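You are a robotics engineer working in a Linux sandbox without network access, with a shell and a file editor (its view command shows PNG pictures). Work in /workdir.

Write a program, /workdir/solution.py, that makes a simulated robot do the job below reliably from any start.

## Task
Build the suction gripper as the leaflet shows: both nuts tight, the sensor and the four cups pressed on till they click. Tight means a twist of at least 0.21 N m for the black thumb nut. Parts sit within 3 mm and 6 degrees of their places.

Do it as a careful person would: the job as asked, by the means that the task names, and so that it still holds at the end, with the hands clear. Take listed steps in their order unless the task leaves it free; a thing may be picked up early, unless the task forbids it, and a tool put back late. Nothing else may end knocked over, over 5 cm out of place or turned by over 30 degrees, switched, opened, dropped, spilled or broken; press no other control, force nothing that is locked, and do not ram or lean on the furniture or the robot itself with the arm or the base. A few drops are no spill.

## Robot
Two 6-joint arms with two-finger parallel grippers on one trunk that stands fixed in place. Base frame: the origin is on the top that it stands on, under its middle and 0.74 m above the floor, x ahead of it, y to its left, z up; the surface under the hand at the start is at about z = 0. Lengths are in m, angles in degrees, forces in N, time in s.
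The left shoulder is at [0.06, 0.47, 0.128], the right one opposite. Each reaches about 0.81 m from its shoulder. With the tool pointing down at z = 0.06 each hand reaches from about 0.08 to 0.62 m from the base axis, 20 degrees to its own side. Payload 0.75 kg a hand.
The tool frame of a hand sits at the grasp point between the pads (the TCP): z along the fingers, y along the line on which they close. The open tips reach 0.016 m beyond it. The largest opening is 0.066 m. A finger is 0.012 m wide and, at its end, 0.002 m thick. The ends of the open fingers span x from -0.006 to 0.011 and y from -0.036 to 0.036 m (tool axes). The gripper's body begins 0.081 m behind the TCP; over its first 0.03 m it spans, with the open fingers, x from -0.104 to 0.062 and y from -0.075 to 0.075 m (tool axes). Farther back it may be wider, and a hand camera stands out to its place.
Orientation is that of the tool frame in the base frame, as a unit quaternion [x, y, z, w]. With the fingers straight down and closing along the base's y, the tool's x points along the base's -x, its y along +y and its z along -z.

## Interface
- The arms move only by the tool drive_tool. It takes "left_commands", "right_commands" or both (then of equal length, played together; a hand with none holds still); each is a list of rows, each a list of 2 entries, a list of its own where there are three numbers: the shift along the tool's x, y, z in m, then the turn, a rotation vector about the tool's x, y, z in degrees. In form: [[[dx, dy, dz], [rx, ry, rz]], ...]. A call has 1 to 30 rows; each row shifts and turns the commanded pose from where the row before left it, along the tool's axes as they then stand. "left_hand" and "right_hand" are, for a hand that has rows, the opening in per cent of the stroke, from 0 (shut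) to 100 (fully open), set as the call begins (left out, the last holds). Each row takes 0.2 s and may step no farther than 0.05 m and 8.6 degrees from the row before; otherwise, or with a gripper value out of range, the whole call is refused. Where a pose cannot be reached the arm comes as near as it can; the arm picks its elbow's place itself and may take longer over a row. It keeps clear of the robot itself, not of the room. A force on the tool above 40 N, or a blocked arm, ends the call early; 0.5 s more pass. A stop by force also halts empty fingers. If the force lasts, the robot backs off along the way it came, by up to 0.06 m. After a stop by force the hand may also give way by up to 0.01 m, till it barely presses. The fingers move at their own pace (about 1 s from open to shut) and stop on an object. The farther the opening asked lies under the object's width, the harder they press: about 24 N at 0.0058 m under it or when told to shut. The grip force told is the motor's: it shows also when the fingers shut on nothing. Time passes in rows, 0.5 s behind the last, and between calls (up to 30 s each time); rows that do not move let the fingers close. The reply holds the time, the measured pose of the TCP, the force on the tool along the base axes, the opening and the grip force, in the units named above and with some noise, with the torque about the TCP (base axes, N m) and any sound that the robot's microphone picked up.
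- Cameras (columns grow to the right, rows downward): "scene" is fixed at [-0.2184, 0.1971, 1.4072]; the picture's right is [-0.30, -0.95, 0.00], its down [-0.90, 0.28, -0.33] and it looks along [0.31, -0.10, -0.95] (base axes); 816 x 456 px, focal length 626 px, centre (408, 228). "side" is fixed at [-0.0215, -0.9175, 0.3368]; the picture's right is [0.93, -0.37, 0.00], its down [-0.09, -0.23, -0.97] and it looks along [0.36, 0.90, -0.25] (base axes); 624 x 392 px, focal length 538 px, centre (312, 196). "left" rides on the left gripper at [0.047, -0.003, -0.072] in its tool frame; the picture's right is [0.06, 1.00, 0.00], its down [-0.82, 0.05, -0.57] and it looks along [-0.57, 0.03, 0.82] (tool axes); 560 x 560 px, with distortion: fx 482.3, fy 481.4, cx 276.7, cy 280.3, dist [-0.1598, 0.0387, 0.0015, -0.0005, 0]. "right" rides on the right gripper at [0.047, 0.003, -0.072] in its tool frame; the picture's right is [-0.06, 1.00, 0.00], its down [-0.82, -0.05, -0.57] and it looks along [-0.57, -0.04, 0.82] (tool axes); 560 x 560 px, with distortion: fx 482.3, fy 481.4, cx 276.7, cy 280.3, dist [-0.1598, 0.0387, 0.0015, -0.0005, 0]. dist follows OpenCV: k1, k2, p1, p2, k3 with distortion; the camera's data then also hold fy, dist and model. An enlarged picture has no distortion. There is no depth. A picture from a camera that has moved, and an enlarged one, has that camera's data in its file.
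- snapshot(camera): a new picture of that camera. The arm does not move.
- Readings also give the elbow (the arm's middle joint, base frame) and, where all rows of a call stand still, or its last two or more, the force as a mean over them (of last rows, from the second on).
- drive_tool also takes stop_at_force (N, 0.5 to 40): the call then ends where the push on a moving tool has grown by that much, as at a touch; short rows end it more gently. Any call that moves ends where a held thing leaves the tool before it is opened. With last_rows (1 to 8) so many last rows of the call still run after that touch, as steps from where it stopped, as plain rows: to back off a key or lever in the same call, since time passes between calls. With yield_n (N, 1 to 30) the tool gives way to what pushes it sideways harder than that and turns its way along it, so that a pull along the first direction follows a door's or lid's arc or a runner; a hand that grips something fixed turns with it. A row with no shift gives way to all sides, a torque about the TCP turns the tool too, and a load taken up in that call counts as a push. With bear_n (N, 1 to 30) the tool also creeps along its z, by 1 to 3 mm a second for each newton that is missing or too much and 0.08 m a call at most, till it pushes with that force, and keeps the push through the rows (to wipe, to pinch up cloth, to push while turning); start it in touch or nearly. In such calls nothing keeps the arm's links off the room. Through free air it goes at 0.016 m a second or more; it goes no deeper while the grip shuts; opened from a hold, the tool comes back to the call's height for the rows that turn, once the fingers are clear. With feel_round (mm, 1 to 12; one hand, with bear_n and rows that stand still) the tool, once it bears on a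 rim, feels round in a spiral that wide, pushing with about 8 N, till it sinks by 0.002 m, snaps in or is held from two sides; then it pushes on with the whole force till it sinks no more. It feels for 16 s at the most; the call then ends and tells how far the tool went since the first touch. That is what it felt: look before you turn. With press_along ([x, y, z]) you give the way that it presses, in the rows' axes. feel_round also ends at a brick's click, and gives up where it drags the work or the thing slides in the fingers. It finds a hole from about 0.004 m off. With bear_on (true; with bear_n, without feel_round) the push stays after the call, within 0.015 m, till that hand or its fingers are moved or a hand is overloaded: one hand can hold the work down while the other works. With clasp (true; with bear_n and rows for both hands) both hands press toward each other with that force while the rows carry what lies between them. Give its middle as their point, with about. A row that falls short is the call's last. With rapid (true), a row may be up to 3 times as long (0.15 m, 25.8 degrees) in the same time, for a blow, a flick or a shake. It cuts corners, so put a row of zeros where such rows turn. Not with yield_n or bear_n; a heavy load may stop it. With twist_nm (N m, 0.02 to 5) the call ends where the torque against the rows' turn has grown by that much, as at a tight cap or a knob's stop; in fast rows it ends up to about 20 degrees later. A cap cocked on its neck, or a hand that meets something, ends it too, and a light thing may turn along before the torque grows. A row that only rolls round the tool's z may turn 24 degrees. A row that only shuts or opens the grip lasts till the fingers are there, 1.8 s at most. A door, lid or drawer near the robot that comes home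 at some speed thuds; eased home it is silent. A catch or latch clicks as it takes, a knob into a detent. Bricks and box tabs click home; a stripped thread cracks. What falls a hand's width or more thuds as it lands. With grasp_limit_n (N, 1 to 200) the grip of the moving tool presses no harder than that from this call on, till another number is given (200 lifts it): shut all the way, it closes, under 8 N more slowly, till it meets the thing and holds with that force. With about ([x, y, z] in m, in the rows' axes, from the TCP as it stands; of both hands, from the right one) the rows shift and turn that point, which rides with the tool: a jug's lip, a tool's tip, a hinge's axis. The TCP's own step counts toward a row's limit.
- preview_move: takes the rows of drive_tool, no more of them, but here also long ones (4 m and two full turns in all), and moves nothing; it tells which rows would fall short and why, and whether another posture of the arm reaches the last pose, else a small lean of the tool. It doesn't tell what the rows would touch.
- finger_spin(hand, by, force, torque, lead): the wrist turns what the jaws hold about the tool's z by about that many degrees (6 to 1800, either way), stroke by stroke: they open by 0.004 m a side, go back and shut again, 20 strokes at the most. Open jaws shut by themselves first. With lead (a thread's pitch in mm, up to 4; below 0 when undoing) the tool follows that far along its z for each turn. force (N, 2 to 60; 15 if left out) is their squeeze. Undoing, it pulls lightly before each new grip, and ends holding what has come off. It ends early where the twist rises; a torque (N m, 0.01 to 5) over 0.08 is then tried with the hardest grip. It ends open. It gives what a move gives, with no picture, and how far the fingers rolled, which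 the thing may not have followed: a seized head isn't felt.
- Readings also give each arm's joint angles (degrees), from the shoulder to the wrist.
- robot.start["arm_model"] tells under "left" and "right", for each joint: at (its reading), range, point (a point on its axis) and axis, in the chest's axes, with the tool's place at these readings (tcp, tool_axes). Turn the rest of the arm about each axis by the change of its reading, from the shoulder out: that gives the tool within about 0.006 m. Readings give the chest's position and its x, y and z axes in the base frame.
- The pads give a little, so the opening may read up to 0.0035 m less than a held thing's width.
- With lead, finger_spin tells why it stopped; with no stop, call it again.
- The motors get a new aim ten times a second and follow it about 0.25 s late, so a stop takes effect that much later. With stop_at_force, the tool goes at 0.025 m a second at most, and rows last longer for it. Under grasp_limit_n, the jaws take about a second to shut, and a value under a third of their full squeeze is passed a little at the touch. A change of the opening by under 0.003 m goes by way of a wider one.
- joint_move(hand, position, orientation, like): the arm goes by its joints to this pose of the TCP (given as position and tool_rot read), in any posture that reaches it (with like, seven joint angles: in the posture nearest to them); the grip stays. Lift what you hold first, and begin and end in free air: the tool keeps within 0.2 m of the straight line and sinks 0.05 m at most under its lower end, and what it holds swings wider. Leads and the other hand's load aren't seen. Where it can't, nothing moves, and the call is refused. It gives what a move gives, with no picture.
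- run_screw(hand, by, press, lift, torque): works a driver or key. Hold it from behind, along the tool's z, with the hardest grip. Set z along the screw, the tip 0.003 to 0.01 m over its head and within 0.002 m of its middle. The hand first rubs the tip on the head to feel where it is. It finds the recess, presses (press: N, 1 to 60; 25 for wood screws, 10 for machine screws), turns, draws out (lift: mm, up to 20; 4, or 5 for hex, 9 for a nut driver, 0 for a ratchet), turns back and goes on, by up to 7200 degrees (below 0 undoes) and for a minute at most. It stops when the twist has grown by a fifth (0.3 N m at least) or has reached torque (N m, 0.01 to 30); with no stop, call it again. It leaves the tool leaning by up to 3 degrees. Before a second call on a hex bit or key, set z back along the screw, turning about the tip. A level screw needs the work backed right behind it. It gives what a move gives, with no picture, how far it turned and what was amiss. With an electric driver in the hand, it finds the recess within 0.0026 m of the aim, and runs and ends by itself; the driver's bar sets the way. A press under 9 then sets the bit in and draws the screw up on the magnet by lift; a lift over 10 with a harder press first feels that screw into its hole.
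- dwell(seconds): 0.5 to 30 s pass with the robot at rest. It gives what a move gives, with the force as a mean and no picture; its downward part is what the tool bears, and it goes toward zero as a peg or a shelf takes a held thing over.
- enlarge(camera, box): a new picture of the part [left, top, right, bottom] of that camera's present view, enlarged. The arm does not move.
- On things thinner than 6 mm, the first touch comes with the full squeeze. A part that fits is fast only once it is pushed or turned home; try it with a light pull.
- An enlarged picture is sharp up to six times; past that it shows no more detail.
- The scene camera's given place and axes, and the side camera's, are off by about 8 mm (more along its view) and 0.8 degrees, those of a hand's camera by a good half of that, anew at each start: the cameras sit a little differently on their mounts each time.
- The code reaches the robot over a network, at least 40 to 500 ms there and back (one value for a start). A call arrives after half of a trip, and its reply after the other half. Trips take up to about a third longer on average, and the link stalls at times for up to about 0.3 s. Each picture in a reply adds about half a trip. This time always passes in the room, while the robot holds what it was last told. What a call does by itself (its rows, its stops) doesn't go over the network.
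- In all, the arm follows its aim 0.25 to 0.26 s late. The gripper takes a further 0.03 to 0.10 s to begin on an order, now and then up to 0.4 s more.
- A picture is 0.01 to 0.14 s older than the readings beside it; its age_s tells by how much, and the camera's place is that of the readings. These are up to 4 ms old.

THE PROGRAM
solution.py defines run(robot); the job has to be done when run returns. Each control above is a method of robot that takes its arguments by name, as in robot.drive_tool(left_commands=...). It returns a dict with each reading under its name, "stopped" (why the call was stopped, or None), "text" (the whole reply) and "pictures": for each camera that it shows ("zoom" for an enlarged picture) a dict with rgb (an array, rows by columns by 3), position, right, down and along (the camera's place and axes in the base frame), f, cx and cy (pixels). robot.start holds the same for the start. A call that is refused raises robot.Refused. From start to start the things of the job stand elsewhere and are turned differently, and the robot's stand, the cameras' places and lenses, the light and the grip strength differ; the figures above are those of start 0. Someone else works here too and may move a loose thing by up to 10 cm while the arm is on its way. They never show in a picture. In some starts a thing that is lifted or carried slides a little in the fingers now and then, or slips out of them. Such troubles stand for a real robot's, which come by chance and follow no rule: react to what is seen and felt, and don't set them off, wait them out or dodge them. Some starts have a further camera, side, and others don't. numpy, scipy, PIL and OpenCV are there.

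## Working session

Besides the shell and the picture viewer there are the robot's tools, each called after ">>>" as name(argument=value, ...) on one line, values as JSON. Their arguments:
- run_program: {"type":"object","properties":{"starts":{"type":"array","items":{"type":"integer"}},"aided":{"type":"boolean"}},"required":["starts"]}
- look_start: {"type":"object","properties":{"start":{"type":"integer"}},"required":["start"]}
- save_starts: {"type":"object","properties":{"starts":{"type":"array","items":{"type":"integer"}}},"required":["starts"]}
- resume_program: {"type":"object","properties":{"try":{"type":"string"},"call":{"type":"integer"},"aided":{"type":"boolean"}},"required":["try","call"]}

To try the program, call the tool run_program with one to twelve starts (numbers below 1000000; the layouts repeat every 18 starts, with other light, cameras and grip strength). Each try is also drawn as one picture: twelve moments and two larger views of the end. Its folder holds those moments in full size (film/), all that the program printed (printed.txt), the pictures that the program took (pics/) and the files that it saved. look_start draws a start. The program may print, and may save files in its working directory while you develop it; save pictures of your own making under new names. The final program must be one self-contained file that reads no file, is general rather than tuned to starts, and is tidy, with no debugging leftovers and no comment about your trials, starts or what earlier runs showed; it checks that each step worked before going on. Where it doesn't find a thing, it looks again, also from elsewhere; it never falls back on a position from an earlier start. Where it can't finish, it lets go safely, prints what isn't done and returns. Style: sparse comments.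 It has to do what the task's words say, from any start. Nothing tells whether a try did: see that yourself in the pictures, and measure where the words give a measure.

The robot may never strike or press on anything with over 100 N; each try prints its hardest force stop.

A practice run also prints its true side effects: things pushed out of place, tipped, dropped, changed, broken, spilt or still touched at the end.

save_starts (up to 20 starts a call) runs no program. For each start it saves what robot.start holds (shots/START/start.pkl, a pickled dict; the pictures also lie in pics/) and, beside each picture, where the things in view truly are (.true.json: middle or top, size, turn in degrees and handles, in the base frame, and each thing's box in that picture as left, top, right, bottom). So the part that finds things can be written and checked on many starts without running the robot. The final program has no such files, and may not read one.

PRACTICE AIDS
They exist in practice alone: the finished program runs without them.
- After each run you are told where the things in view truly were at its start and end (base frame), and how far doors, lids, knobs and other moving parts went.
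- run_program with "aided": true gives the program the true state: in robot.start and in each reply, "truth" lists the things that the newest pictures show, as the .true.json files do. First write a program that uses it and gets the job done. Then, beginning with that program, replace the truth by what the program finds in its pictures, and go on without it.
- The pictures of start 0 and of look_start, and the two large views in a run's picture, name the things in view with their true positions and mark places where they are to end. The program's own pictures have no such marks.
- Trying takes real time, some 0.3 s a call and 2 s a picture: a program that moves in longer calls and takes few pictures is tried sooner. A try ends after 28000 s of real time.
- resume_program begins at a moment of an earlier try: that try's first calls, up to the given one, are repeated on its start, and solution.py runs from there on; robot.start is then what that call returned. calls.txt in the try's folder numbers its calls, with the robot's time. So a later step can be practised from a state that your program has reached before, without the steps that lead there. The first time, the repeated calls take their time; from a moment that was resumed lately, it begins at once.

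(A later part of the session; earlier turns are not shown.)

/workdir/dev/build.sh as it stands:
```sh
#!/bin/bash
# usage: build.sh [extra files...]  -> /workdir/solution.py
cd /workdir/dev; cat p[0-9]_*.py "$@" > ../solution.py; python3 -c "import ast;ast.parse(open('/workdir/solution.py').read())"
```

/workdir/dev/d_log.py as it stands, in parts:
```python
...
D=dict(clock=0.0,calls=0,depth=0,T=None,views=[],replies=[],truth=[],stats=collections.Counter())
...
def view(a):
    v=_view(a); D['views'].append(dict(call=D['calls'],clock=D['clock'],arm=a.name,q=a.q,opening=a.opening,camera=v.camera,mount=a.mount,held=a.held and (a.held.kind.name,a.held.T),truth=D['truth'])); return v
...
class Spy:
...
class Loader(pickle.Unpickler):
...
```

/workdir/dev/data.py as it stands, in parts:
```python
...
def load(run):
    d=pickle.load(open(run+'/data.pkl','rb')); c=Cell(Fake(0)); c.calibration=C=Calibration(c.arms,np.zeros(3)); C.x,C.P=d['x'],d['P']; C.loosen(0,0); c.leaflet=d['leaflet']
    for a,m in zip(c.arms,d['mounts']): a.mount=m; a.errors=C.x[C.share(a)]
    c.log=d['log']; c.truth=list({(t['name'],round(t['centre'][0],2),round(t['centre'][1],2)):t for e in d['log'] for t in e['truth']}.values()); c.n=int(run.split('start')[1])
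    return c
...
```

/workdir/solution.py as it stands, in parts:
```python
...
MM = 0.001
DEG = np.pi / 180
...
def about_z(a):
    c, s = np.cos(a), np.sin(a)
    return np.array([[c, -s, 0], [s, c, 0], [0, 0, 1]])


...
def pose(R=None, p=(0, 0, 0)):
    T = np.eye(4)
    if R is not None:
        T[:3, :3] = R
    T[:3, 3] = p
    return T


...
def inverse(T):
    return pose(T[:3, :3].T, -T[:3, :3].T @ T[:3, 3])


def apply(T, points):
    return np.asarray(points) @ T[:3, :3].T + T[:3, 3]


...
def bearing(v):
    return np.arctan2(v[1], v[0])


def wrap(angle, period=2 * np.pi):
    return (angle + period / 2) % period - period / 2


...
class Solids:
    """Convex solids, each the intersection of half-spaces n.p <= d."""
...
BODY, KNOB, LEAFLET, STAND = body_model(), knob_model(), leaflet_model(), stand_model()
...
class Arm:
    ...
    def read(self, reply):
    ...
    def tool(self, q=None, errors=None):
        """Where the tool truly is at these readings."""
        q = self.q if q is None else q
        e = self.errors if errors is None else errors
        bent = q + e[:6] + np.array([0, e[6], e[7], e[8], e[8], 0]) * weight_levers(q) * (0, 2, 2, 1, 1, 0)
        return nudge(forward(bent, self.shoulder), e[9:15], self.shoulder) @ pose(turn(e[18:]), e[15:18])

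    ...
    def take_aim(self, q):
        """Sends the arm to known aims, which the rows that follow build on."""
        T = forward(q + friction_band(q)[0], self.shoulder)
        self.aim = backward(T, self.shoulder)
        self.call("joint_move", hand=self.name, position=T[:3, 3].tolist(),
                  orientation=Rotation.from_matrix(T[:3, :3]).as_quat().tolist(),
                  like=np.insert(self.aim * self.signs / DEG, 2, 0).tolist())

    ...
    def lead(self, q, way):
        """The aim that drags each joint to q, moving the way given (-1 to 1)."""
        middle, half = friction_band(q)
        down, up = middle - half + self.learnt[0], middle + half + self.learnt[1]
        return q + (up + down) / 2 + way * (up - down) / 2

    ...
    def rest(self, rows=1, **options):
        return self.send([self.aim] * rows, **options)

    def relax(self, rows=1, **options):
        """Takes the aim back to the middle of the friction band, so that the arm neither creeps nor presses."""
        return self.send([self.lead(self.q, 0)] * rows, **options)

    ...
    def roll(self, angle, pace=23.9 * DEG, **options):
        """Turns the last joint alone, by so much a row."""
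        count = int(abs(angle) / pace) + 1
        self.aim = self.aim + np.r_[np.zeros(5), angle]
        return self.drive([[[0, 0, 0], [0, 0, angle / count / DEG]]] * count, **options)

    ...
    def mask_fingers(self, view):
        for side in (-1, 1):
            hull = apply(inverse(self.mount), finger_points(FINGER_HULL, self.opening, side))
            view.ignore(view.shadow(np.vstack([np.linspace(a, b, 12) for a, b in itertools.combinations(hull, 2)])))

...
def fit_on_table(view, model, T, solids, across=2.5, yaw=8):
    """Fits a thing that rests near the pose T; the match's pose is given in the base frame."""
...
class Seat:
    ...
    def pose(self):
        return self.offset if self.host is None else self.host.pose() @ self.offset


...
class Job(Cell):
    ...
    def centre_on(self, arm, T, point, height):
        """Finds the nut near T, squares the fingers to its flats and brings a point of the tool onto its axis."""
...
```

```bash
cd /workdir/runs; for d in 018_* 021_*; do echo $d $(stat -c %y $d/solution.py | cut -c12-19) $(stat -c %y $d/log.txt | cut -c12-19) $(stat -c %y $d/film.png | cut -c12-19) pics $(ls $d/pics/*.png | wc -l); done; ls -l --time-style=full-iso 021_start12/state* | cut -c41-50,67-; ls -l --time-style=full-iso 021_start12/pics/*.png | awk 'NR%20==0{print $7,$9}' | cut -c1-8,19-; nproc; free -g | head -2; df -h /workdir | tail -1
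```

```text
018_start5 07:24:09 07:43:09 00:00:00 pics 79
018_start6 07:24:09 07:43:17 00:00:00 pics 74
018_start8 07:24:08 07:42:34 00:00:00 pics 77
021_start11 08:28:56 11:51:36 00:00:00 pics 1320
021_start12 08:29:27 09:09:17 00:00:00 pics 154
021_start5 08:28:57 09:02:17 00:00:00 pics 127
021_start6 08:28:58 08:52:16 00:00:00 pics 92
021_start8 08:29:26 09:05:39 00:00:00 pics 163
021_start9 08:28:57 09:25:47 00:00:00 pics 230
23 08:52:20 021_start12/state_1007.50.pkl
23 08:54:50 021_start12/state_1118.90.pkl
23 08:57:10 021_start12/state_1227.70.pkl
23 08:59:40 021_start12/state_1334.30.pkl
23 09:01:10 021_start12/state_1400.30.pkl
23 09:04:00 021_start12/state_1551.50.pkl
23 09:05:30 021_start12/state_1640.00.pkl
23 09:07:20 021_start12/state_1725.50.pkl
23 08:35:10 021_start12/state_207.20.pkl
23 08:36:40 021_start12/state_271.80.pkl
23 08:37:50 021_start12/state_337.80.pkl
23 08:44:30 021_start12/state_644.80.pkl
23 08:50:20 021_start12/state_910.20.pkl
00:00:00 021_start12/pics/048_right.png
00:00:00 021_start12/pics/128_left.png
00:00:00 021_start12/pics/278_right.png
00:00:00 021_start12/pics/463_left.png
00:00:00 021_start12/pics/622_left.png
00:00:00 021_start12/pics/768_left.png
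00:00:00 021_start12/pics/904_right.png
2
               total        used        free      shared  buff/cache   available
Mem:               3           0           3           0           0           3
/dev/vda        252G  3.8G   78G   5% /
```

```bash
cd /workdir/runs; sed -n '/===== seat:sensor/,$p' 021_start12/log.txt | grep -v "   plan\|inspect\|= fetch\|= grasp\| fetch \| grasp " | awk '{$1=""; print}' | sed 's/in hand True/ih/; s/ lean / l/; s/observe/ob/' | tr '\n' ';' | sed 's/=====/\n=====/g; s/  */ /g' | cut -c1-1700
```

```text
 
===== seat:sensor[0. 0.] call 447; = plan (sensor@[ 216. -222. 46.] l1, <right grip -10 cost 0.0 tilt 9 at [ 219. -217. 71.] lean 1 way 1.0>, None) 2s; = plan (sensor@[ 214. -222. 45.] l0, <right grip -10 cost 0.0 tilt 10 at [ 217. -216. 70.] lean 0 way 1.0>, None) 2s; ih M(0.43,164,4,) [-0.2 1.2 0. 0.3 -0.2 -0. ]; held 16.7 [ 0.9 -0.9 -1. 1. 2. 0.4]; fit right seat:sensor[0. 0.]; ih M(0.52,164,0,) [-0.1 0.2 0.1 -0.2 0. -0. ]; ob M(0.55,771,6,True); stroke [-1.1 1.7 17.9] l3.8; settle [-0.8 -1.2 13.9] l3.3; ih M(0.49,164,0,) [ 0. 0. -0.2 -0.1 -0.1 -0. ]; ob M(0.49,500,8,True); stroke [0.8 2.7 7. ] l3.6; settle [-0.3 0. 5.3] l3.9; stroke [ 0.4 1.3 -1. ] l3.6; stroke [-0.6 4.2 22.6] l6.6; stroke [ 0.9 1.5 18.2] l3.6; settle [-1.2 -1.5 14.1] l2.9; ih M(0.49,166,0,) [-0.1 0.2 0.1 -0.2 -0. -0. ]; ob M(0.48,505,1,True); stroke [0.1 0.9 8.7] l3.2; settle [0.4 0.1 7.7] l3.8; stroke [0.2 1. 0. ] l3.2; heard snap; stopped stopped in row 3 (right hand): it sank and bears again, or is held fro; feel_round [ 0.1 2.1 -11.9] l3.3; ih M(0.48,161,1,) [-0.9 -1.1 -0.4 1.4 -1.2 0.2]; stroke [ -0.2 0.8 -11.8] l1.6; heard pop; review seat:sensor[0. 0.]; ob M(0.52,601,5,True); measure [-0.1 -0. 1.8 0.2 -0.7 0. ]; 
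===== seat:spring[-70. -70.] call 505; = plan (spring@[326. 268. 26.] l2, <left grip -30 cost 0.2 tilt 28 at [335. 273. 40.] lean 2 way 1.0>, None) 3s; = plan (spring@[327. 267. 26.] l1, <left grip -30 cost 0.3 tilt 30 at [336. 273. 40.] lean 1 way 1.0>, None) 1s; ih M(0.59,141,10,) [ 2.9 -2.1 2.3 1.2 -0.7 0.8]; held 12.9 [-4. 2.7 1.5 -8. -1. 1.7]; fit left seat:spring[-70. -70.]; ih M(0.62,130,2,) [-0.3 -1. 1.3 1.4 1. 1.2]; ob M(0.54,208,9,True); stroke [-2.7 -1.1 20.6] l5.0; settle [ 0.5 0.6 12.9] l5.0; ih M(0.49,82,0,) [ 0.2 -0. -0.1 0.3 0.2 0.1]; ob M(0.54,185,3,True); stroke [ 0.3 -0. 12.1] l5.3; settle [ 0. -0.4 4.7] l5.7; stroke [-1.3 -2. 4.6] l6.1; stroke [-1.7 -3.2 38.1] l9.2; stroke [-1.6 -1.4 24.3] l5.1; settle [ 1.1 -0. 13.3] l5.2; ih M(0.51,82,0,) [ 0.1 -0. -0.1 0.1 0.1 0. ]; ob M(0.56,179,2,True); stroke [-1.3 -1.2 14. ] l5.4; settle [ 0. -0.1 3.4] l5.6; stroke [-1.2 -0.6 2.5] l5.6; stopped stopped in row 3 (left hand): it sank and bears again, or is held from; feel_round [ -2.1 -0.2 -25.7] l6.8; ih M(0.60,92,0,) [-0.4 -0. 0.6 -0.1 -0.1 -0.1]; stroke [ -2.2 -0.5 -26.8] l6.5; review seat:spring[-70. -70.]; ob M(0.56,734,3,True); measure [ 0.9 1.9 1.1 -1. -3.5 0. ]; 
===== seat:spring[-71. 70.] call 567; = plan (spring@[390. 285. 13.] l3, <left grip -10 cost 0.1 tilt 7 at [396. 283. 30.] lean 3 way 1.0>, None) 3s; = plan (spring@[390. 285. 13.] l1, <left grip -10 cost 0.1 tilt 9 at [397. 283. 29.] lean 1 way 1.0>, None) 2s; ih M(0.52,159,13,) [-1.1 -4.5 2.7 2.9 0.5 1. ]; held 13.4 [-2.1 -0.2 3.2 -0.1 -0.8 0.8]; fit left seat:spring[-71. 70.]; ih M(0.49,159,0,) [ 0.1 0.1 -0.3 -0.2 0. -0. ]; ob M(0.46,694,3,True); stroke [ 1.5 0.2 18.8] l5.1; settle [-0.3 -1.7 14.5] l5.6; ih M(0.49,159,0,) [ 0.3 0.2 -0.2 -0.4 0.2 -0.1]; ob M(0.47,620,1,True); stroke [ 0.5 -1.3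 7.6] l4.3; settle [ 0.4 -0.2 3. ] l4.0; stroke [-0.5 -2.9 1.8] l4.4; stroke [ 0.2 -3.9 27.9] l7.2; stroke [-1.2 1. 19.2] l4.7; settle [-0.4 -0.4 15.1] l5.1; ih M(0.50,159,0,) [-0.1 -0.1 0.2 0.1 0.1 0. ]; ob M(0.49,624,1,True); stroke [-1.5 -1.6 11.1] l5.3; settle [0.1 0.3 4.8] l4.9; stroke [-0.5 -2.4 -0.9] l5.0; stopped stopped in row 3 (left hand): it sank and bears again, or is held from; feel_round [ 1.2 -2.6 -26.6] l4.9; ih M(0.55,156,7,) [-1.4 0.1 -2.3 -0.4 -9. -0.1]; stroke [ 1.2 -1.5 -27.6] l0.9; review seat:spring[-71. 70.]; ob M(0.49,693,1,True); measure [ 0.9 -0.8 1. 1. -3.1 0. ]; 
===== seat:spring[ 72. -69.] call 625; = plan (spring@[160. 334. 13.] l1, <left grip -30 cost 0.3 tilt 29 at [166. 326. 27.] lean 1 way 1.0>, None) 2s; = plan (spring@[159. 332. 12.] l2, <left grip -30 cost 0.3 tilt 28 at [164. 324. 26.] lean 2 way 1.0>, None) 2s; ih M(0.49,79,4,) [ 0.3 -1.1 0.2 -0.7 0.2 -0.6]; held 13.3 [ 2.4 1.2 1.4 -2. 3.5 -1.5]; fit left seat:spring[ 72. -69.]; ih M(0.56,79,0,) [-0.3 0. 0.3 -0.1 0.2 -0. ]; ob M(0.54,439,4,True); stroke [-2.6 -0.8 18.6] l5.0; settle [ 0.1 1.6 14.6] l4.9; ih M(0.54,81,0,) [ 0.2 0.1 0.8 -0.2 1. -0.1]; ob M(0.53,386,3,True); stroke [-1.6 -1.5 7.7] l4.8; settle [-1. -0.4 6. ] l4.5; stroke [-1.4 -2.1 1. ] l4.5; stroke [-2.1 -4.1 28.1] l7.3; stroke [-0.5 -1.5 19.7] l5.5; settle [-1.9 -0.4 14.7] l6.8; ih M(0.69,145,0,) [ 0.2 -0.1 0.1 0.2 0.6 0. ]; ob M(0.53,403,2,True); stroke [-0.5 -2.9 11.1] l6.6; settle [-1.1 -0.8 6.6] l7.7; stroke [-0.5 -1.4 -0.3] l7.4; stopped stopped in row 3 (left hand): it sank and bears again, or is held from; feel_round [ -1.1 -1.4 -24.3] l7.7; ih M(0.54,89,0,) [ 0.5 -0.3 0.1 0.4 0.3 0.2]; stroke [ -1. -2.1 -26.4] l7.6; review seat:spring[ 72. -69.]; ob M(0.60,250,9,True); measure [ 0.2 2. 1.4 -1.2 -0.8 0. ];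 
===== seat:spring[68. 71.] call 688; = plan (spring@[216. 249. 14.] l2, <left grip -10 cost 0.7 tilt 9 at [216. 243. 31.] lean 2 way 1.0>, None) 2s; = plan (spring@[217. 247. 13.] l1, <left grip -10 cost 0.7 tilt 10 at [217. 241. 30.] lean 1 way 1.0>, None) 2s; ih M(0.43,159,1,) [-0.3 0.7 1.2 -1.2 0. -0.2]; held 13.2 [ 0. -0.2 2.1 0.3 0.2 -0.5]; fit left seat:spring[68. 71.]; ih M(0.48,158,0,) [-0.2 0.3 0.5 -0.7 -0. -0.1]; ob M(0.53,376,5,True); stroke [-0.4 -1.2 16.2] l6.2; settle [ 0.5 0.1 13. ] l6.4; ih M(0.45,159,0,) [ 0.1 -0.1 -0.1 0.2 0.1 0. ]; ob M(0.47,341,11,True); stroke [-1.6 -0.4 5.1] l5.5; settle [-0.3 -0.1 4.5] l5.4; stroke [-0.2 -0.6 -4.7] l4.4; stroke [ 2.1 -2.2 -33.4] l1.7; review seat:spring[68. 71.]; ob M(0.55,1075,6,True); measure [ 0.4 -1.4 0.4 -0.4 0.9 -0. ]; 
===== seat:cup[68. 71.] call 722; = plan (cup@[ 372. -253. 30.] l1, <right grip -10 cost 0.1 tilt 10 at [ 376. -249. 57.] lean 1 way 1.0>, None) 3s; = plan (cup@[ 371. -254. 31.] l0, <right grip -10 cost 0.0 tilt 10 at [ 375. -250. 58.] lean 0 way 1.0>, None) 1s; ih M(0.71,85,13,) [-0.2 2.5 -0.1 0.1 -0. -0. ]; held 37.9 [ 0.5 -1.3 0.7 1.7 0.4 0.3]; fit right seat:cup[68. 71.]; ih M(0.71,84,0,) [-0.1 -0.1 -0.2 0.3 -0.1 0. ]; ob M(0.52,415,1,True); stroke [-2.6 -0.8 20.3] l3.4; settle [ 0.9 0.2 13.3] l3.8; ih M(0.74,84,0,) [ 0.1 0.1 0. -0.1 0.1 -0. ]; ob M(0.51,350,3,True); stroke [ 0.2 -0. 10.9] l3.7; settle [0.3 0. 5.1] l4.1; stroke [-0.8 1. 0.8] l3.9; stroke [-1. 2.2 19.3] l6.0; stroke [-1. -0.3 21.8] l3.4; settle [ 1.2 -1.2 12.9] l3.4; ih M(0.72,84,0,) [-0.1 0. 0. -0.1 -0.1 -0. ]; ob M(0.53,347,3,True); stroke [ 0. 0.3 11.1] l3.4; settle [ 0.1 -0.2 4.8] l3.3; stroke [0.1 2.1 1.3] l3.6; feel_round [-3.7 2.6 -1.4] l3.9; ih M(0.62,80,11,) [-3.1 -3. -3.7 3.6 -5.6 0.7]; stroke [-3.4 -0.9 20.8]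 l1.2; stroke [-0. -0.7 18.2] l3.5; settle [-0.1 -0.8 14.4] l3.7; ih M(0.68,81,1,) [-0.1 -1. -0.2 1.6 -0.2 0.5]; ob M(0.55,283,1,True); stroke [ 0.4 1.2 10.9] l2.8; settle [0.1 0.3 4.4] l3.2; stroke [0.2 1.9 1.1] l3.2; heard snap; stopped stopped in row 3 (right hand): it sank and bears again, or is held fro; feel_round [ 3.4 2. -9.9] l3.7; ih M(0.70,80,1,) [-0.9 -1. -1.5 1.4 -2. 0.4]; stroke [ 3.9 0.5 -9. ] l1.2; heard pop; review seat:cup[68. 71.]; ob M(0.54,1008,33,True); measure [ 0.3 -1.8 2.5 0.3 -0. -0. ]; 
===== seat:cup[ 72. -69.] call 797; = plan (cup@[ 130. -234. 18.] l1, <right grip -10 cost 0.1 tilt 10 at [ 132. -229. 46.] lean 1 way 1.0>, None) 2s; = plan (cup@[ 130. -235. 19.] l0, <right grip -10 cost 0.1 tilt 10 at [ 131. -229. 46.] lean 0 way 1.0>, None) 1s; ih M(0.73,84,0,) [-0.2 0. 0.1 0. -0.1 0. ]; held 37.8 [ 3.3 0.9 0.9 -1.4 2.8 -0.3]; fit right seat:cup[ 72. -69.]; ih M(0.69,82,0,) [-0. 0. 0. -0. 0.2 -0. ]; ob M(0.56,386,21,True); stroke [ 1.9 -0.1 21.3] l3.9; settle [ 0.5 -0.2 13.1] l3.8; ih M(0.70,82,0,) [-0.1 -0.1 0.1 0.1 -0.2 0. ]; ob M(0.55,334,16,True); stroke [ 1. 1. 10.2] l4.0; settle [0.2 0.4 3.4] l3.9; stroke [0.7 1. 0.6] l3.5; stroke [ 4. 1.9 17.9] l5.6; stroke [-0.1 0.5 19.2] l3.0; settle [ 0.3 -0. 13.4] l3.0; ih M(0.69,82,0,) [ 0.2 -0.1 -0.1 0.1 0.2 0. ]; ob M(0.57,330,15,True); stroke [ 0.5 -0.6 9. ] l2.5; settle [0.1 0.3 4.8] l2.7; stroke [0.5 1.1 0.9] l2.5; heard snap; stopped stopped in row 3 (right hand): it sank and bears again, or is held fro; feel_round [-0.3 -0.3 -9.2] l2.9; ih M(0.66,82,0,) [-0.4 0.1 -0.3 -0.1 -0.7 -0. ]; stroke [-0.4 -0.3 -8.8] l2.5; review seat:cup[ 72. -69.]; ob M(0.60,104,14,True); measure [ 0.1 1.3 -0. -0.5 0.1 0. ]; 
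===== seat:cup[-71. 70.] call 843; = plan (cup@[ 164. -323. 18.] l0, <right grip -10 cost 0.5 tilt 10 at [ 167. -318. 45.] lean 0 way 1.0>, None) 1s; = plan (cup@[ 163. -322. 19.] l0, <right grip -10 cost 0.5 tilt 10 at [ 166. -317. 46.] lean 0 way 1.0>, None) 1s; ih M(0.66,87,3,) [-1.3 0.5 -0.7 -1.9 -1. -0.3]; held 37.2 [-0.1 1.2 -1.5 -1.6 0.9 0.5]; fit right seat:cup[-71. 70.]; ih M(0.64,87,0,) [-0.2 0.3 -0.3 -0.4 -0.3 -0.1]; ob M(0.59,359,6,True); stroke [ 1.7 0.2 17.9] l4.2; settle [-0.5 0.4 14. ] l4.3; ih M(0.63,87,0,) [ 0.1 0.1 0.1 -0.2 0.1 -0. ]; ob M(0.53,332,6,True); stroke [0.8 0. 7. ] l3.4; settle [ 0. -0.2 4.4] l3.5; stroke [ 1.3 1.4 -0. ] l3.2; stroke [ 0.4 3.6 19.8] l6.6; stroke [ 1.4 0.4 18.9] l4.1; settle [-0. -0.6 14.4] l4.0; ih M(0.64,87,0,) [ 0. 0. 0. -0. 0. -0.]; ob M(0.53,333,4,True); stroke [0.1 0.9 9.6] l3.7; settle [0.2 0.1 4.6] l3.8; stroke [ 1.1 0.8 -0. ] l3.5; stopped stopped in row 3 (right hand): it sank and bears again, or is held fro; feel_round [ 5.5 -0.4 -9.9] l3.6; ih M(0.66,99,4,) [ 4.6 0.8 -0.4 -1.1 6.7 -0.2]; heard snap; stroke [ 3. -0.1 -9.6] l3.2; heard pop; review seat:cup[-71. 70.]; ob M(0.54,609,6,True); measure [-0.5 -1.1 1.3 0.4 -0.2 -0. ]; 
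===== seat:cup[-70. -70.] call 889; = plan (cup@[ 200. -395. 19.] l1, <right grip -10 cost 0.7 tilt 10 at [ 205. -391. 46.] lean 1 way 1.0>, None) 1s; = plan (cup@[ 200. -395. 19.] l0, <right grip -10 cost 0.7 tilt 10 at [ 205. -392. 46.] lean 0 way 1.0>, None) 1s; ih M(0.73,89,10,) [-0. 2. -0.2 0.4 0.1 -0. ]; held 38.2 [-0. -2. -0.4 2.6 -0.2 1.3]; fit right seat:cup[-70. -70.]; ih M(0.64,82,5,) [-0.1 -2.4 -1.3 2.9 0.2 0.6]; ob M(0.55,531,6,True); stroke [-1. 0.3 18.1] l3.9; settle [ 0.9 -1. 14.6] l4.0; ih M(0.66,83,0,) [ 0.1 -0.6 -0.2 1. -0. 0.2]; ob M(0.48,485,4,True); stroke [-0.8 0.4 5.8] l3.3; settle [1.1 0.6 4.5] l4.2; stroke [0.2 1.6 0.5] l3.3; stroke [ 1.2 4.1 19.3] l6.8; stroke [-0.2 0.7 15.9] l3.9; settle [-0.5 0.2 13.5] l3.8; ih M(0.65,84,0,) [ 0.1 -0.3 -0.1 0.5 0.1 0.1]; ob M(0.49,458,3,True); stroke [0.6 1.9 5.5] l3.3; settle [ 0.3 -0.5 3.2] l2.9; stroke [0.5 0.7 0.7] l2.9; heard snap; stopped stopped in row 3 (right hand): it sank and bears again, or is held fro; feel_round [-2.4 0.8 -9.3] l2.8; ih M(0.69,83,0,) [ 0.3 -0.1 -0.1 0.1 0.4 0. ]; stroke [-2.4 1. -9.2] l2.6; review seat:cup[-70. -70.]; ob M(0.57,542,6,True); measure [-0. 1.7 0.4 -0.5 -0.3 0. ]; finish;
```

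```bash
cd /workdir/dev; cat > rp.py <<'E'
import pickle,sys,numpy as np
np.set_printoptions(suppress=True,precision=1,linewidth=220)
def rows(run,a,b):
    for n,k,args,r in pickle.load(open(f'/workdir/runs/{run}/replies.pkl','rb')):
        if a<=r['clock']<=b:
            h='left' if 'left_commands' in args else 'right'
            print(n,r['clock'],h[0],{x.replace(h+'_','')[:5]:(round(y,1) if isinstance(y,float) else y) for x,y in args.items() if x!='press_along'},np.array(r[h+'_position'])*1e3,np.delete(r[h+'_joint angles'],2),np.array(r[h+'_force']).round(),round(r[h+'_opening']*1e3,1),r.get('heard') or '',(r['stopped'] or '')[:90])
if __name__=='__main__': rows(sys.argv[1],float(sys.argv[2]),float(sys.argv[3]))
E
grep -n "pop\|snap" ../runs/021*/log.txt | cut -c9-; for t in $(grep pop ../runs/021_start12/log.txt | awk '{print $1}'); do python3 rp.py 021_start12 $(echo "$t-9" | bc) $(echo "$t+3.5" | bc); echo; done
```

```text
021_start11/log.txt:321: 918.2    heard snap
021_start12/log.txt:259: 993.0    heard snap
021_start12/log.txt:264: 996.2    heard pop
021_start12/log.txt:450:1532.7    heard snap
021_start12/log.txt:455:1540.6     heard pop
021_start12/log.txt:490:1625.2    heard snap
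021_start12/log.txt:532:1714.0    heard snap
021_start12/log.txt:534:1715.2    heard pop
021_start12/log.txt:569:1801.2    heard snap
021_start5/log.txt:314: 954.4    heard snap
021_start8/log.txt:280: 950.7    heard snap
021_start9/log.txt:382: 997.9    heard snap


bash: bc: command not found
bash: bc: command not found
Traceback (most recent call last):
  File "/workdir/dev/rp.py", line 8, in <module>
    if __name__=='__main__': rows(sys.argv[1],float(sys.argv[2]),float(sys.argv[3]))
                                                    ~~~~~~~~^^^
IndexError: list index out of range
bash: bc: command not found
bash: bc: command not found
Traceback (most recent call last):
  File "/workdir/dev/rp.py", line 8, in <module>
    if __name__=='__main__': rows(sys.argv[1],float(sys.argv[2]),float(sys.argv[3]))
                                                    ~~~~~~~~^^^
IndexError: list index out of range
bash: bc: command not found
bash: bc: command not found
Traceback (most recent call last):
  File "/workdir/dev/rp.py", line 8, in <module>
    if __name__=='__main__': rows(sys.argv[1],float(sys.argv[2]),float(sys.argv[3]))
                                                    ~~~~~~~~^^^
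IndexError: list index out of range
```

```bash
cd /workdir/dev; cat > lg.sh <<'E'
#!/bin/bash
# lg.sh run from to [width]: compact log
awk -v a=$2 -v b=$3 '$1+0>=a && $1+0<=b' /workdir/runs/$1/log.txt | grep -v "   plan\|= fetch\| fetch \|  grasp \|  inspect\|= inspect True\|= grasp True" | awk '{t=$1; $1=""; if ($0 ~ /=====|!!|heard|stopped/) print "@" t $0; else print}' | sed 's/in hand True/ih/; s/ lean / l/g; s/observe/ob/; s/stroke/sk/; s/settle/se/; s/,True)/)/; s/stopped stopped in row/stop/; s/ way 1.0//; s/(left hand)\|(right hand)//; s/it sank and bears.*/sank/' | tr '\n' ';' | sed 's/@[0-9.]* =====/\n&/g; s/  */ /g; s/\[ /[/g; s/ \]/]/g' | cut -c1-${4:-3000}; echo
E
chmod +x lg.sh; ./lg.sh 021_start5 840 1400 2600
```

```text
@840.1 ===== seat:sensor[0. 0.] call 511; = plan (sensor@[230. -184. 45.] l1, <right grip 10 cost 0.1 tilt 10 at [231. -186. 72.] l1>, None) 1s; = plan (sensor@[230. -183. 45.] l1, <right grip 10 cost 0.1 tilt 10 at [231. -185. 71.] l1>, None) 1s; ih M(0.41,176,4,) [-0.2 2.5 -0.8 -3. -0.3 0.5]; held 16.3 [-0.5 -0.3 1.1 0.4 -1.5 0.5]; fit right seat:sensor[0. 0.]; ih M(0.39,175,0,) [0.2 0.1 0.1 -0.1 0.1 0.]; ob M(0.48,437,4); sk [-3.2 2.7 22.4] l3.6; se [-0.6 0.3 14.4] l3.4; ih M(0.41,176,0,) [0.1 -0. 0. -0. 0.1 -0.]; ob M(0.36,410,2); sk [-0.2 2.4 11.3] l3.6; se [0.1 0.2 4.1] l3.8; sk [-2.3 3.8 0.3] l3.5; sk [-2.3 8. 22.4] l6.1; sk [-2.9 5.1 22.1] l3.8; se [-0.2 1. 14.] l3.2; ih M(0.44,175,0,) [0. 0.1 -0.1 -0.1 -0. 0.]; ob M(0.36,412,4); sk [-1.9 1.5 6.9] l2.7; se [-1.2 0.3 7.7] l4.9; sk [-3.1 3.3 0.7] l3.8;@918.4 stop 3 : sank; feel_round [0.1 -1.3 -10.8] l4.2; ih M(0.47,170,1,) [-2.5 1. -0.1 -1.2 -2.8 0.1]; sk [0.5 1.7 -10.1] l7.1; press [0.1 1.2 -10.1] l6.9 6; press [-0.6 0.5 -10.6] l6.5 9; press [-0.8 -0.1 -10.7] l6.4 11.5; press [-1.6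 -1. -10.8] l6.0 14; review seat:sensor[0. 0.]; ob M(0.52,569,10); measure [0.2 -0. 2.4 0.1 0.8 0.]; push_home seat:sensor[0. 0.]; ob M(0.49,466,7);@954.4 heard snap;
@960.1 ===== seat:spring[-70. 70.] call 592; = plan (spring@[380. 276. 14.] l1, <left grip -10 cost 0.0 tilt 10 at [384. 271. 30.] l1>, None) 3s; = plan (spring@[379. 275. 13.] l0, <left grip -10 cost 0.1 tilt 10 at [384. 270. 29.] l0>, None) 1s; ih M(0.41,159,19,) [-2.6 -5.1 3.5 2.6 -0.3 -0.8]; held 13.7 [0.1 0.7 4.4 -1. 4.1 1.1]; fit left seat:spring[-70. 70.]; ih M(0.40,159,0,) [0.5 0. -0.9 -0.2 0.4 -0.]; ob M(0.32,572,10); sk [2.3 -2.2 19.7] l5.0; se [1.2 -3.6 20.3] l11.5; ih M(0.41,158,0,) [-0.2 -0.2 0.2 0.7 -0.2 0.1]; ob M(0.37,332,9); sk [4.3 -5.4 10.5] l10.6; se [1.9 -2.8 9.] l16.5; sk [3.3 -4.3 2.3] l15.9; sk [6.5 -10.4 28.] l19.2; sk [2.2 -1.2 20.] l4.6; se [1.4 -3.3 20.3] l13.3; ih M(0.40,158,0,) [0. 0.1 -0. -0.1 -0.1 -0.]; ob M(0.37,330,5); sk [5.5 -4.9 13.4] l12.5; se [1.4 -3.7 9.6] l18.5; sk [3.9 -4.8 1.1] l17.7;@1048.7 stop 3 : sank; feel_round [2.4 -12.3 -16.8] l19.4; ih M(0.38,159,0,) [-0.1 0.2 0. -0.4 -0.2 -0.]; sk [2.1 -15.1 11.1] l22.2; sk [-0.7 0.3 18.5] l5.2; se [0.2 -1.5 14.5] l5.8; ih M(0.41,159,0,) [0.2 -0.1 -0.1 0.1 0.2 0.]; ob M(0.40,386,3); sk [1. -3.2 13.4] l6.0; se [-0.2 0.2 4.1] l6.9; sk [-1.4 -1.4 1.3] l6.7;@1072.3 stop 3 : sank; feel_round [3.2 0. -13.8] l7.4; ih M(0.50,158,4,) [-0.6 -0.4 -2.3 0.4 -5.7 0.]; sk [2.4 -0. 10.7] l7.1; sk [-1.9 -0.4 20.9] l5.4; se [-0.8 0.6 13.6] l5.3; ih M(0.42,156,1,) [-0.9 0. -0.8 -0. -2.7 -0.]; ob M(0.43,319,4); sk [-1.1 -1.2 12.7] l4.0; se [-0.2 0.1 6.] l3.9; sk [-0.5 -3.1 3.] l4.2;@1097.5 stop 3 : sank; feel_round [2. -1.1 -26.5] l4.5; ih M(0.58,153,3,) [-1.1 -0.2 -1.4 -0.2 -6.3 0.8]; sk [2.2 -0.5 -27.8] l0.2; review seat:spring[-70. 70.];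 ob M(0.38,1015,19); measure [-0. -1.2 1.9 -0.4 -0.6 0.];
@1114.5 ===== seat:spring[-70. -70.] call 704; = plan (spring@[307. 318. 14.] l0, <left grip -10 cost 0.1 tilt 10 at [312. 314. 30.] l0>, None) 2s; = plan (spring@[307. 317. 12.] l0, <left grip -10 cost 0.1 tilt 10 at [313. 314. 29.] l0>, None) 1s; ih M(0.33,155,17,) [0.4 -5.7 -2.8 5.4 -4. -0.7]; held 12.9 [2.2 0.2 0.6 0.9 -0.5 1.5]; fit left seat:spring[-70. -70.]; ih M(0.38,152,11,) [-1.2 0.2 4.8 -1.6 5.2 -0.1]; ob M(0.47,283,9); sk [-0.1 -0.7 20.9] l5.2; se [-0.3 -0.7 13.9] l5.6; ih M(0.41,154,0,) [-0.5 0.1 0.4 -0.3 -0.5 -0.]; ob M(0.48,264,7); sk [1.3 -0.9 11.1] l5.5; se [0.2 0.5 3.1] l6.1; sk [-0.6 -2.2 -0.4] l6.2; sk [-0.6 -3.3 17.5] l8.2; sk [-0.6 -0.5 22.5] l5.8; se [0.8 -1.1 14.1] l5.6; ih M(0.42,154,0,) [-0.1 0. 0.1 -0.1 -0.1 -0.]; ob M(0.49,252,3); sk [0.5 -2.4 9.9] l5.3; se [-0.5 0. 4.] l5.6; sk [-1.9 -1.4 0.5] l5.4;@1190.5 stop 3 : sank; feel_round [-1.6 -1.8 -43.4] l5.3; ih M(0.40,155,1,) [-0.9 -0.2 -1.2 0.8 -3.3 0.]; sk [-2.5 0.2 -37.3] l2.5; review seat:spring[-70. -70.]; ob M(0.57,253,4); measure [-0.6 0.4 -1.9 -1.3 -0.4 0.];
@1210.8 ===== seat:spring[72. 69.] call 767; = plan (spring@[469. 330. 13.] l1, <left grip 0 cost 0.1 tilt 1 at [469. 325. 31.] l1>, None) 2s; = plan (spring@[471. 329. 13.] l1, <left grip 0 cost 0.1 tilt 1 at [471. 324. 31.] l1>, None) 1s; ih M(0.39,159,6,) [-1. -0.5 -1.9 -1.6 -3.9 -0.4]; held 12.5 [5.7 0.1 -0.7 -0.3 1.5 0.9]; fit left seat:spring[72. 69.]; ih M(0.38,159,2,) [0.4 -0. -1.2 -0.6 -3.5 -0.1]; ob M(0.33,620,5); sk [-0.3 0.1 19.7] l7.0; se [-0.4 -0.2 14.3] l7.4; ih M(0.38,158,0,) [-0.3 0. 0.5 0.2 -0.3 0.1]; ob M(0.32,488,3); sk [0.1 -1.2 8.9] l7.4; se [0.3 0.1 5.1] l7.3; sk [0. -1. -1.1] l6.9; sk [-0.6 -3.2 18.9] l10.1; sk [-0.9 0.1 20.] l6.9; se [-0.4 1.2 13.6] l7.0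; ih M(0.36,159,0,) [0. -0. -0. -0.1 0.2 -0.]; ob M(0.31,500,3); sk [1.7 -0.8 10.7] l7.1; se [0.2 0.1 3.8] l7.5; sk [-0.6 -0.9 -0.1] l6.9; feel_round [2.1 0.6 -38.2] l6.4; ih M(0.38,159,0,) [-0.3 0.1 0.6 -0. -0.4 0.1]; sk [4.4 -3.7 -47.9] l10.3; review seat:spring[72. 69.];@1303.7 !! travel Trouble('the left arm did not arrive') ['travel:1499']; recover seat:spring[72. 69.]; find_body;@1311.3 !! travel Trouble('the left arm did not arrive') ['travel:1499']; recover seat:spring[72. 69.]; find_body;@1315.2 !! travel Trouble('the left arm did not arrive') ['travel:1499']; recover seat:spring[72. 69.]; find_body;@1320.3 !! travel Trouble('the left arm did not arrive') ['travel:1499']; recover seat:spring[72. 69.]; find_body;@1324.2 !! travel Trouble('the left arm did not arrive') ['travel:1499']; recover seat:spring[72. 69.]; find_body;@1328.0 !! travel Trouble('the left arm did not arrive') ['travel:1499']; recover seat:spring[72. 69.]; find_body;@1333.1 !! travel Trouble('the left arm did not arrive') ['travel:1499']; recover seat:spring[72. 69.]; find_body;@1337.0 !! travel Trouble('the left arm did not arrive') ['travel:1499']; finish;@1341.0 !! travel Trouble('the left arm did not arrive') ['travel:1499'];
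```

```bash
cd /workdir/dev; python3 rp.py 021_start12 975 1001; echo; python3 rp.py 021_start12 1530 1543; echo;  python3 rp.py 021_start12 1703 1720; echo; python3 rp.py 021_start5 1283 1312; echo;  python3 rp.py 021_start5 990 1008
```

```text
485 975.2 r {'comma': 1} [160.8 -63.6 148.1] [71.1  8.9 95.  11.2 70.4 98. ] [-3. -7. -3.] 16.5  
487 978.2 r {'comma': 6} [161.9 -60.7 142.9] [71.1  9.7 94.9 11.2 69.7 97.4] [-1. -3.  0.] 16.5  
488 979.3 r {'comma': 1} [161.6 -62.6 137.3] [71.1  9.7 95.9 11.2 68.9 97.3] [3. 7. 1.] 16.5  
489 980.3 r {'comma': 1} [161.2 -61.3 137.5] [71.1  9.7 96.  11.4 68.5 97.3] [ 2.  3. -1.] 16.5  
490 981.3 r {'comma': 1} [161.9 -62.3 141.6] [71.1  9.1 96.  11.1 68.6 97.9] [ 1.  4. -4.] 16.5  
491 982.5 r {'comma': 1} [160.8 -61.4 142.1] [71.1  9.1 96.  11.4 68.5 97.8] [-2. -4.  1.] 16.5  
492 983.5 r {'comma': 1} [161.7 -62.  141.9] [71.1  9.1 95.9 11.2 68.6 97.8] [-2. -6. -0.] 16.5  
493 984.5 r {'comma': 1} [161.8 -62.  141.9] [71.1  9.1 95.9 11.1 68.6 97.8] [-2. -3.  0.] 16.5  
494 985.5 r {'comma': 1} [161.8 -62.  141.8] [71.1  9.1 95.9 11.1 68.6 97.4] [-1. -0.  0.] 16.5  
495 986.6 r {'comma': 1} [161.8 -62.  141.7] [71.1  9.1 95.9 11.1 68.6 97.4] [-0. -3.  1.] 16.5  
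496 989.4 r {'comma': 10} [161.9 -60.5 134.2] [71.2 10.2 95.9 11.2 68.2 97.2] [-0. -0.  3.] 16.5  
497 993.0 r {'comma': 3, 'bear_': 4, 'feel_': 4.0} [161.8 -59.2 122.2] [71.3 10.9 97.3 11.3 66.  97. ] [-0.  0.  1.] 16.7 snap stopped in row 3 (right hand): it sank and bears again, or is held from two sides; the com
499 994.9 r {'comma': 2} [161.9 -59.2 122.2] [70.9 11.  97.3 12.  66.1 96.3] [-3. -8. -4.] 16.7  
500 996.2 r {'comma': 2} [161.7 -59.6 122.5] [70.9 11.  97.2 12.2 66.4 96.4] [-0. -3. -1.] 16.7 pop 
501 998.0 r {'comma': 2, 'hand': 42.4} [161.8 -59.3 123. ] [70.9 11.  97.1 12.1 66.3 96.5] [ 0.  0. -2.] 27.6  
502 1000.8 r {'comma': 10} [161.6 -59.9 167.4] [70.7  5.3 96.7 12.6 66.6 97.7] [ 1.  5. -2.] 27.6  

788 1532.7 r {'comma': 3, 'bear_': 4, 'feel_': 4.0} [124.1  26.8 150.6] [ 77.8  16.8  85.3  14.2  60.2 114.2] [ 0.  1. -1.] 36.3 snap stopped in row 3 (right hand): it sank and bears again, or is held from two sides; the com
790 1534.7 r {'comma': 3} [123.6  27.2 150.5] [ 78.5  16.8  85.1  12.3  60.1 116.3] [ -2. -13.  -1.] 36.3  
791 1536.2 r {'comma': 2} [123.7  27.3 150.5] [ 78.6  16.8  85.   12.   60.1 116.8] [-4. -3. -7.] 36.3  
792 1537.6 r {'comma': 2, 'hand': 75.8} [126.7  28.1 151.2] [ 78.3  16.8  85.   12.   59.7 117. ] [-0.  1. -2.] 50.3  
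793 1540.6 r {'comma': 11} [131.7  30.1 196. ] [ 77.9  12.2  84.4  11.7  58.5 118.8] [ 2.  5. -1.] 50.3 pop 

881 1712.1 r {'comma': 3, 'bear_': 4, 'feel_': 4.0} [ 76.8 -99.7 152.5] [81.7  4.5 99.7 10.9 77.5 64.1] [-0.  1.  2.] 37.1  stopped in row 3 (right hand): it sank and bears again, or is held from two sides; the com
883 1714.0 r {'comma': 2} [ 73.9 -99.8 151.8] [85.7  4.3 99.6  4.1 77.  69.9] [ 3. -5.  1.] 37.1 snap 
884 1715.2 r {'comma': 2} [ 73.8 -99.8 152.2] [85.7  4.3 99.5  4.  77.1 69.9] [-1. -4. -6.] 37.1 pop 
885 1716.6 r {'comma': 2, 'hand': 75.8} [  73.8 -100.1  152.9] [85.8  4.3 99.3  4.  77.5 69.9] [-0. -4. -4.] 50.1  
886 1719.6 r {'comma': 11} [  72.8 -102.2  192.9] [85.7 -1.7 99.1  4.3 77.  70.5] [-1.  4. -2.] 50.1  

815 1294.9 l {'comma': 3, 'bear_': 4, 'feel_': 4.0} [203.3  76.3 105.7] [69.4 12.5 97.6  1.3 65.9 10.4] [-1.  0. 15.] 12.5  
817 1296.1 l {'comma': 2} [204.6  74.1  96.9] [ 69.6  11.5 101.1   0.9  59.9  11. ] [ 0.  0. 22.] 12.9  
818 1297.1 l {'comma': 2} [207.3  69.4  92.8] [ 69.4  10.4 104.    1.   53.8  10.9] [-2.  3. 35.] 8.4  
819 1298.9 l {'comma': 2, 'hand': 37.9} [206.4  68.1  93.8] [ 69.5  10.4 103.9   1.3  53.7  10.9] [-1.  3. -0.] 25.1  
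820 1301.7 l {'comma': 11} [207.4  71.1  99.6] [ 69.3   5.1 111.8   1.3  42.1  10.9] [ 3. -9. -2.] 25.1  
821 1303.7 l {'comma': 7, 'hand': 100.0} [181.  130.7 161.7] [ 70.5 -11.9 118.9  -0.4  50.4  -0.5] [ 3. -7. -1.] 66.1  
822 1304.6 l {'comma': 1} [181.2 136.1 122.3] [ 70.2 -12.  128.5  -0.5  36.6  -0.6] [ 1. -6.  2.] 66.1  
823 1305.4 r {'comma': 1} [ 296.8 -423.2  290.8] [  8.5 -21.5  99.7   3.4 101.3  -1.9] [-4.  0. -4.] 65.4  
824 1311.3 l {'comma': 25, 'hand': 100.0} [277.4  44.5 219.9] [56.1 20.1 65.8 16.5 89.3 93.3] [-7. 10. -5.] 66.1  

615 995.5 l {'comma': 30} [239.7 -50.7 198. ] [ 69.7  41.2  33.    3.6 100.2 134.4] [-7. 15. -6.] 13.7  
616 996.5 l {'comma': 2} [241.9 -56.7 192.3] [ 69.7  43.   30.7   3.6 100.2 134.4] [-5. 13. -5.] 13.7  
618 999.1 l {'comma': 7} [240.1 -49.4 173.4] [ 69.8  33.   52.7   3.2  83.6 134.1] [  7. -16.   4.] 13.7  
619 1001.1 l {'comma': 7} [240.7 -51.5 166.2] [ 69.6  34.7  51.2   3.4  84.7 134.1] [-5. 14. -5.] 13.7  
620 1001.9 l {'comma': 1} [240.1 -51.2 165.1] [ 69.8  34.2  52.2   3.3  83.8 134.1] [  6. -17.   4.] 13.7  
621 1002.6 l {'comma': 1} [240.2 -51.2 166.4] [ 69.8  33.7  52.9   3.1  83.  134.1] [  7. -16.   3.] 13.7  
622 1003.4 l {'comma': 1} [239.5 -51.4 167.1] [ 69.9  32.7  54.6   3.   81.3 134.1] [  6. -16.   4.] 13.7  
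623 1004.1 l {'comma': 1} [239.7 -50.1 166.8] [ 69.9  31.5  56.8   3.   79.3 134. ] [  5. -15.   3.] 13.7  
624 1004.9 l {'comma': 1} [238.8 -50.1 164.9] [ 70.   30.5  59.    2.9  77.1 134.1] [  6. -14.   4.] 13.7  
625 1005.6 l {'comma': 1} [239.  -49.7 165.2] [ 70.   29.9  60.    2.8  76.1 134.1] [  6. -14.   3.] 13.7  
626 1006.4 l {'comma': 1} [238.8 -49.6 166.1] [ 70.   29.1  61.4   2.9  74.6 134.2] [  4. -14.   2.] 13.7  
627 1007.1 l {'comma': 1} [238.1 -49.3 165.8] [ 70.   28.2  63.2   3.1  72.7 134.4] [  5. -15.   3.] 13.7  
```

```bash
cd /workdir/dev; grep -l finger_spin ../runs/*/solution.py; cat > x1.py <<'E'

def run(robot):
    D['robot']=spy=Spy(robot)
    state,_=Loader(open('/workdir/runs/018_start5/state_276.40.pkl','rb')).load()
    arm=state['arms'][0]; arm.read(robot.start); arm.aim=arm.lead(arm.q,0)
    def tr():
        return [(t['centre'],t['yaw']) for t in D['seen'] if 'body' in t['name'] or 'nut' in t['name'] and t['centre'][2]>.05]
    def nut():
        v=arm.view(); arm.mask_fingers(v); p=apply(arm.tool(),(0,0,.011))
        m=max((fit_on_table(v,KNOB,pose(about_z(a*DEG),(p[0],p[1],.0788)),Solids(),3,6) for a in (0,15)),key=lambda m:m.score)
        return apply(m.T,(0,0,.016)),m
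    arm.rest(2,opening=0.046)
    for i in range(2):
        q=arm.q; t=D['clock']; arm.take_aim(arm.q); print('jm',round(D['clock']-t,1),(arm.q-q)/DEG*100)
    for i in range(11):
        p,m=nut(); T=arm.tool()
        print(round(arm.q[5]/DEG),'nut in tool',apply(inverse(T),p)/MM,'base off',(p-T[:3,3])[:2]/MM,'tool',T[:3,3]/MM,'nut',p/MM)
        if i<10: arm.roll(30*DEG)
    arm.roll(-300*DEG)
    for i in range(13):
        p,m=nut(); rel=wrap(bearing(arm.tool()[:3,0])-bearing(m.T[:3,0]),30*DEG)/DEG; a=tr()[-1][1]
        arm.rest(3,opening=0,grasp_limit_n=200); o=arm.opening; arm.rest(2,opening=0.046); arm.view()
        print('rel %.0f'%rel,'abs %.0f'%(wrap(bearing(arm.tool()[:3,0])-a*DEG,np.pi)/DEG),'open %.1f'%(o/MM),'turned',tr()[-1][1]-a)
        arm.roll(5*DEG)
    job=Job.__new__(Job); job.__dict__.update(state)
    arm.roll(-150*DEG-arm.aim[5])
    for s in range(3):
        p,m=nut(); T=job.centre_on(arm,m.T,11*MM*Z,10*MM); arm.relax(3,opening=0,grasp_limit_n=200); out=[]
        for k in range(6):
            r=arm.roll(50*DEG,7*DEG,twist_nm=0.12); out.append('%.2f/%.1f'%(arm.twist,arm.opening/MM))
            if r['stopped'] or abs(arm.twist)>0.2: break
        arm.view(); print(T[:3,3]/MM,out,r['stopped'],tr())
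        if k<5 or r['stopped']:
            for j in range(14):
                arm.roll(1.5*DEG); out.append('%.2f/%.1f'%(arm.twist,arm.opening/MM))
            arm.view(); print(out[k+1:],tr()); break
        arm.relax(2,opening=0.042); arm.roll(-300*DEG)
E
./build.sh d_log.py x1.py
```

```text
../runs/009_start0/solution.py
```

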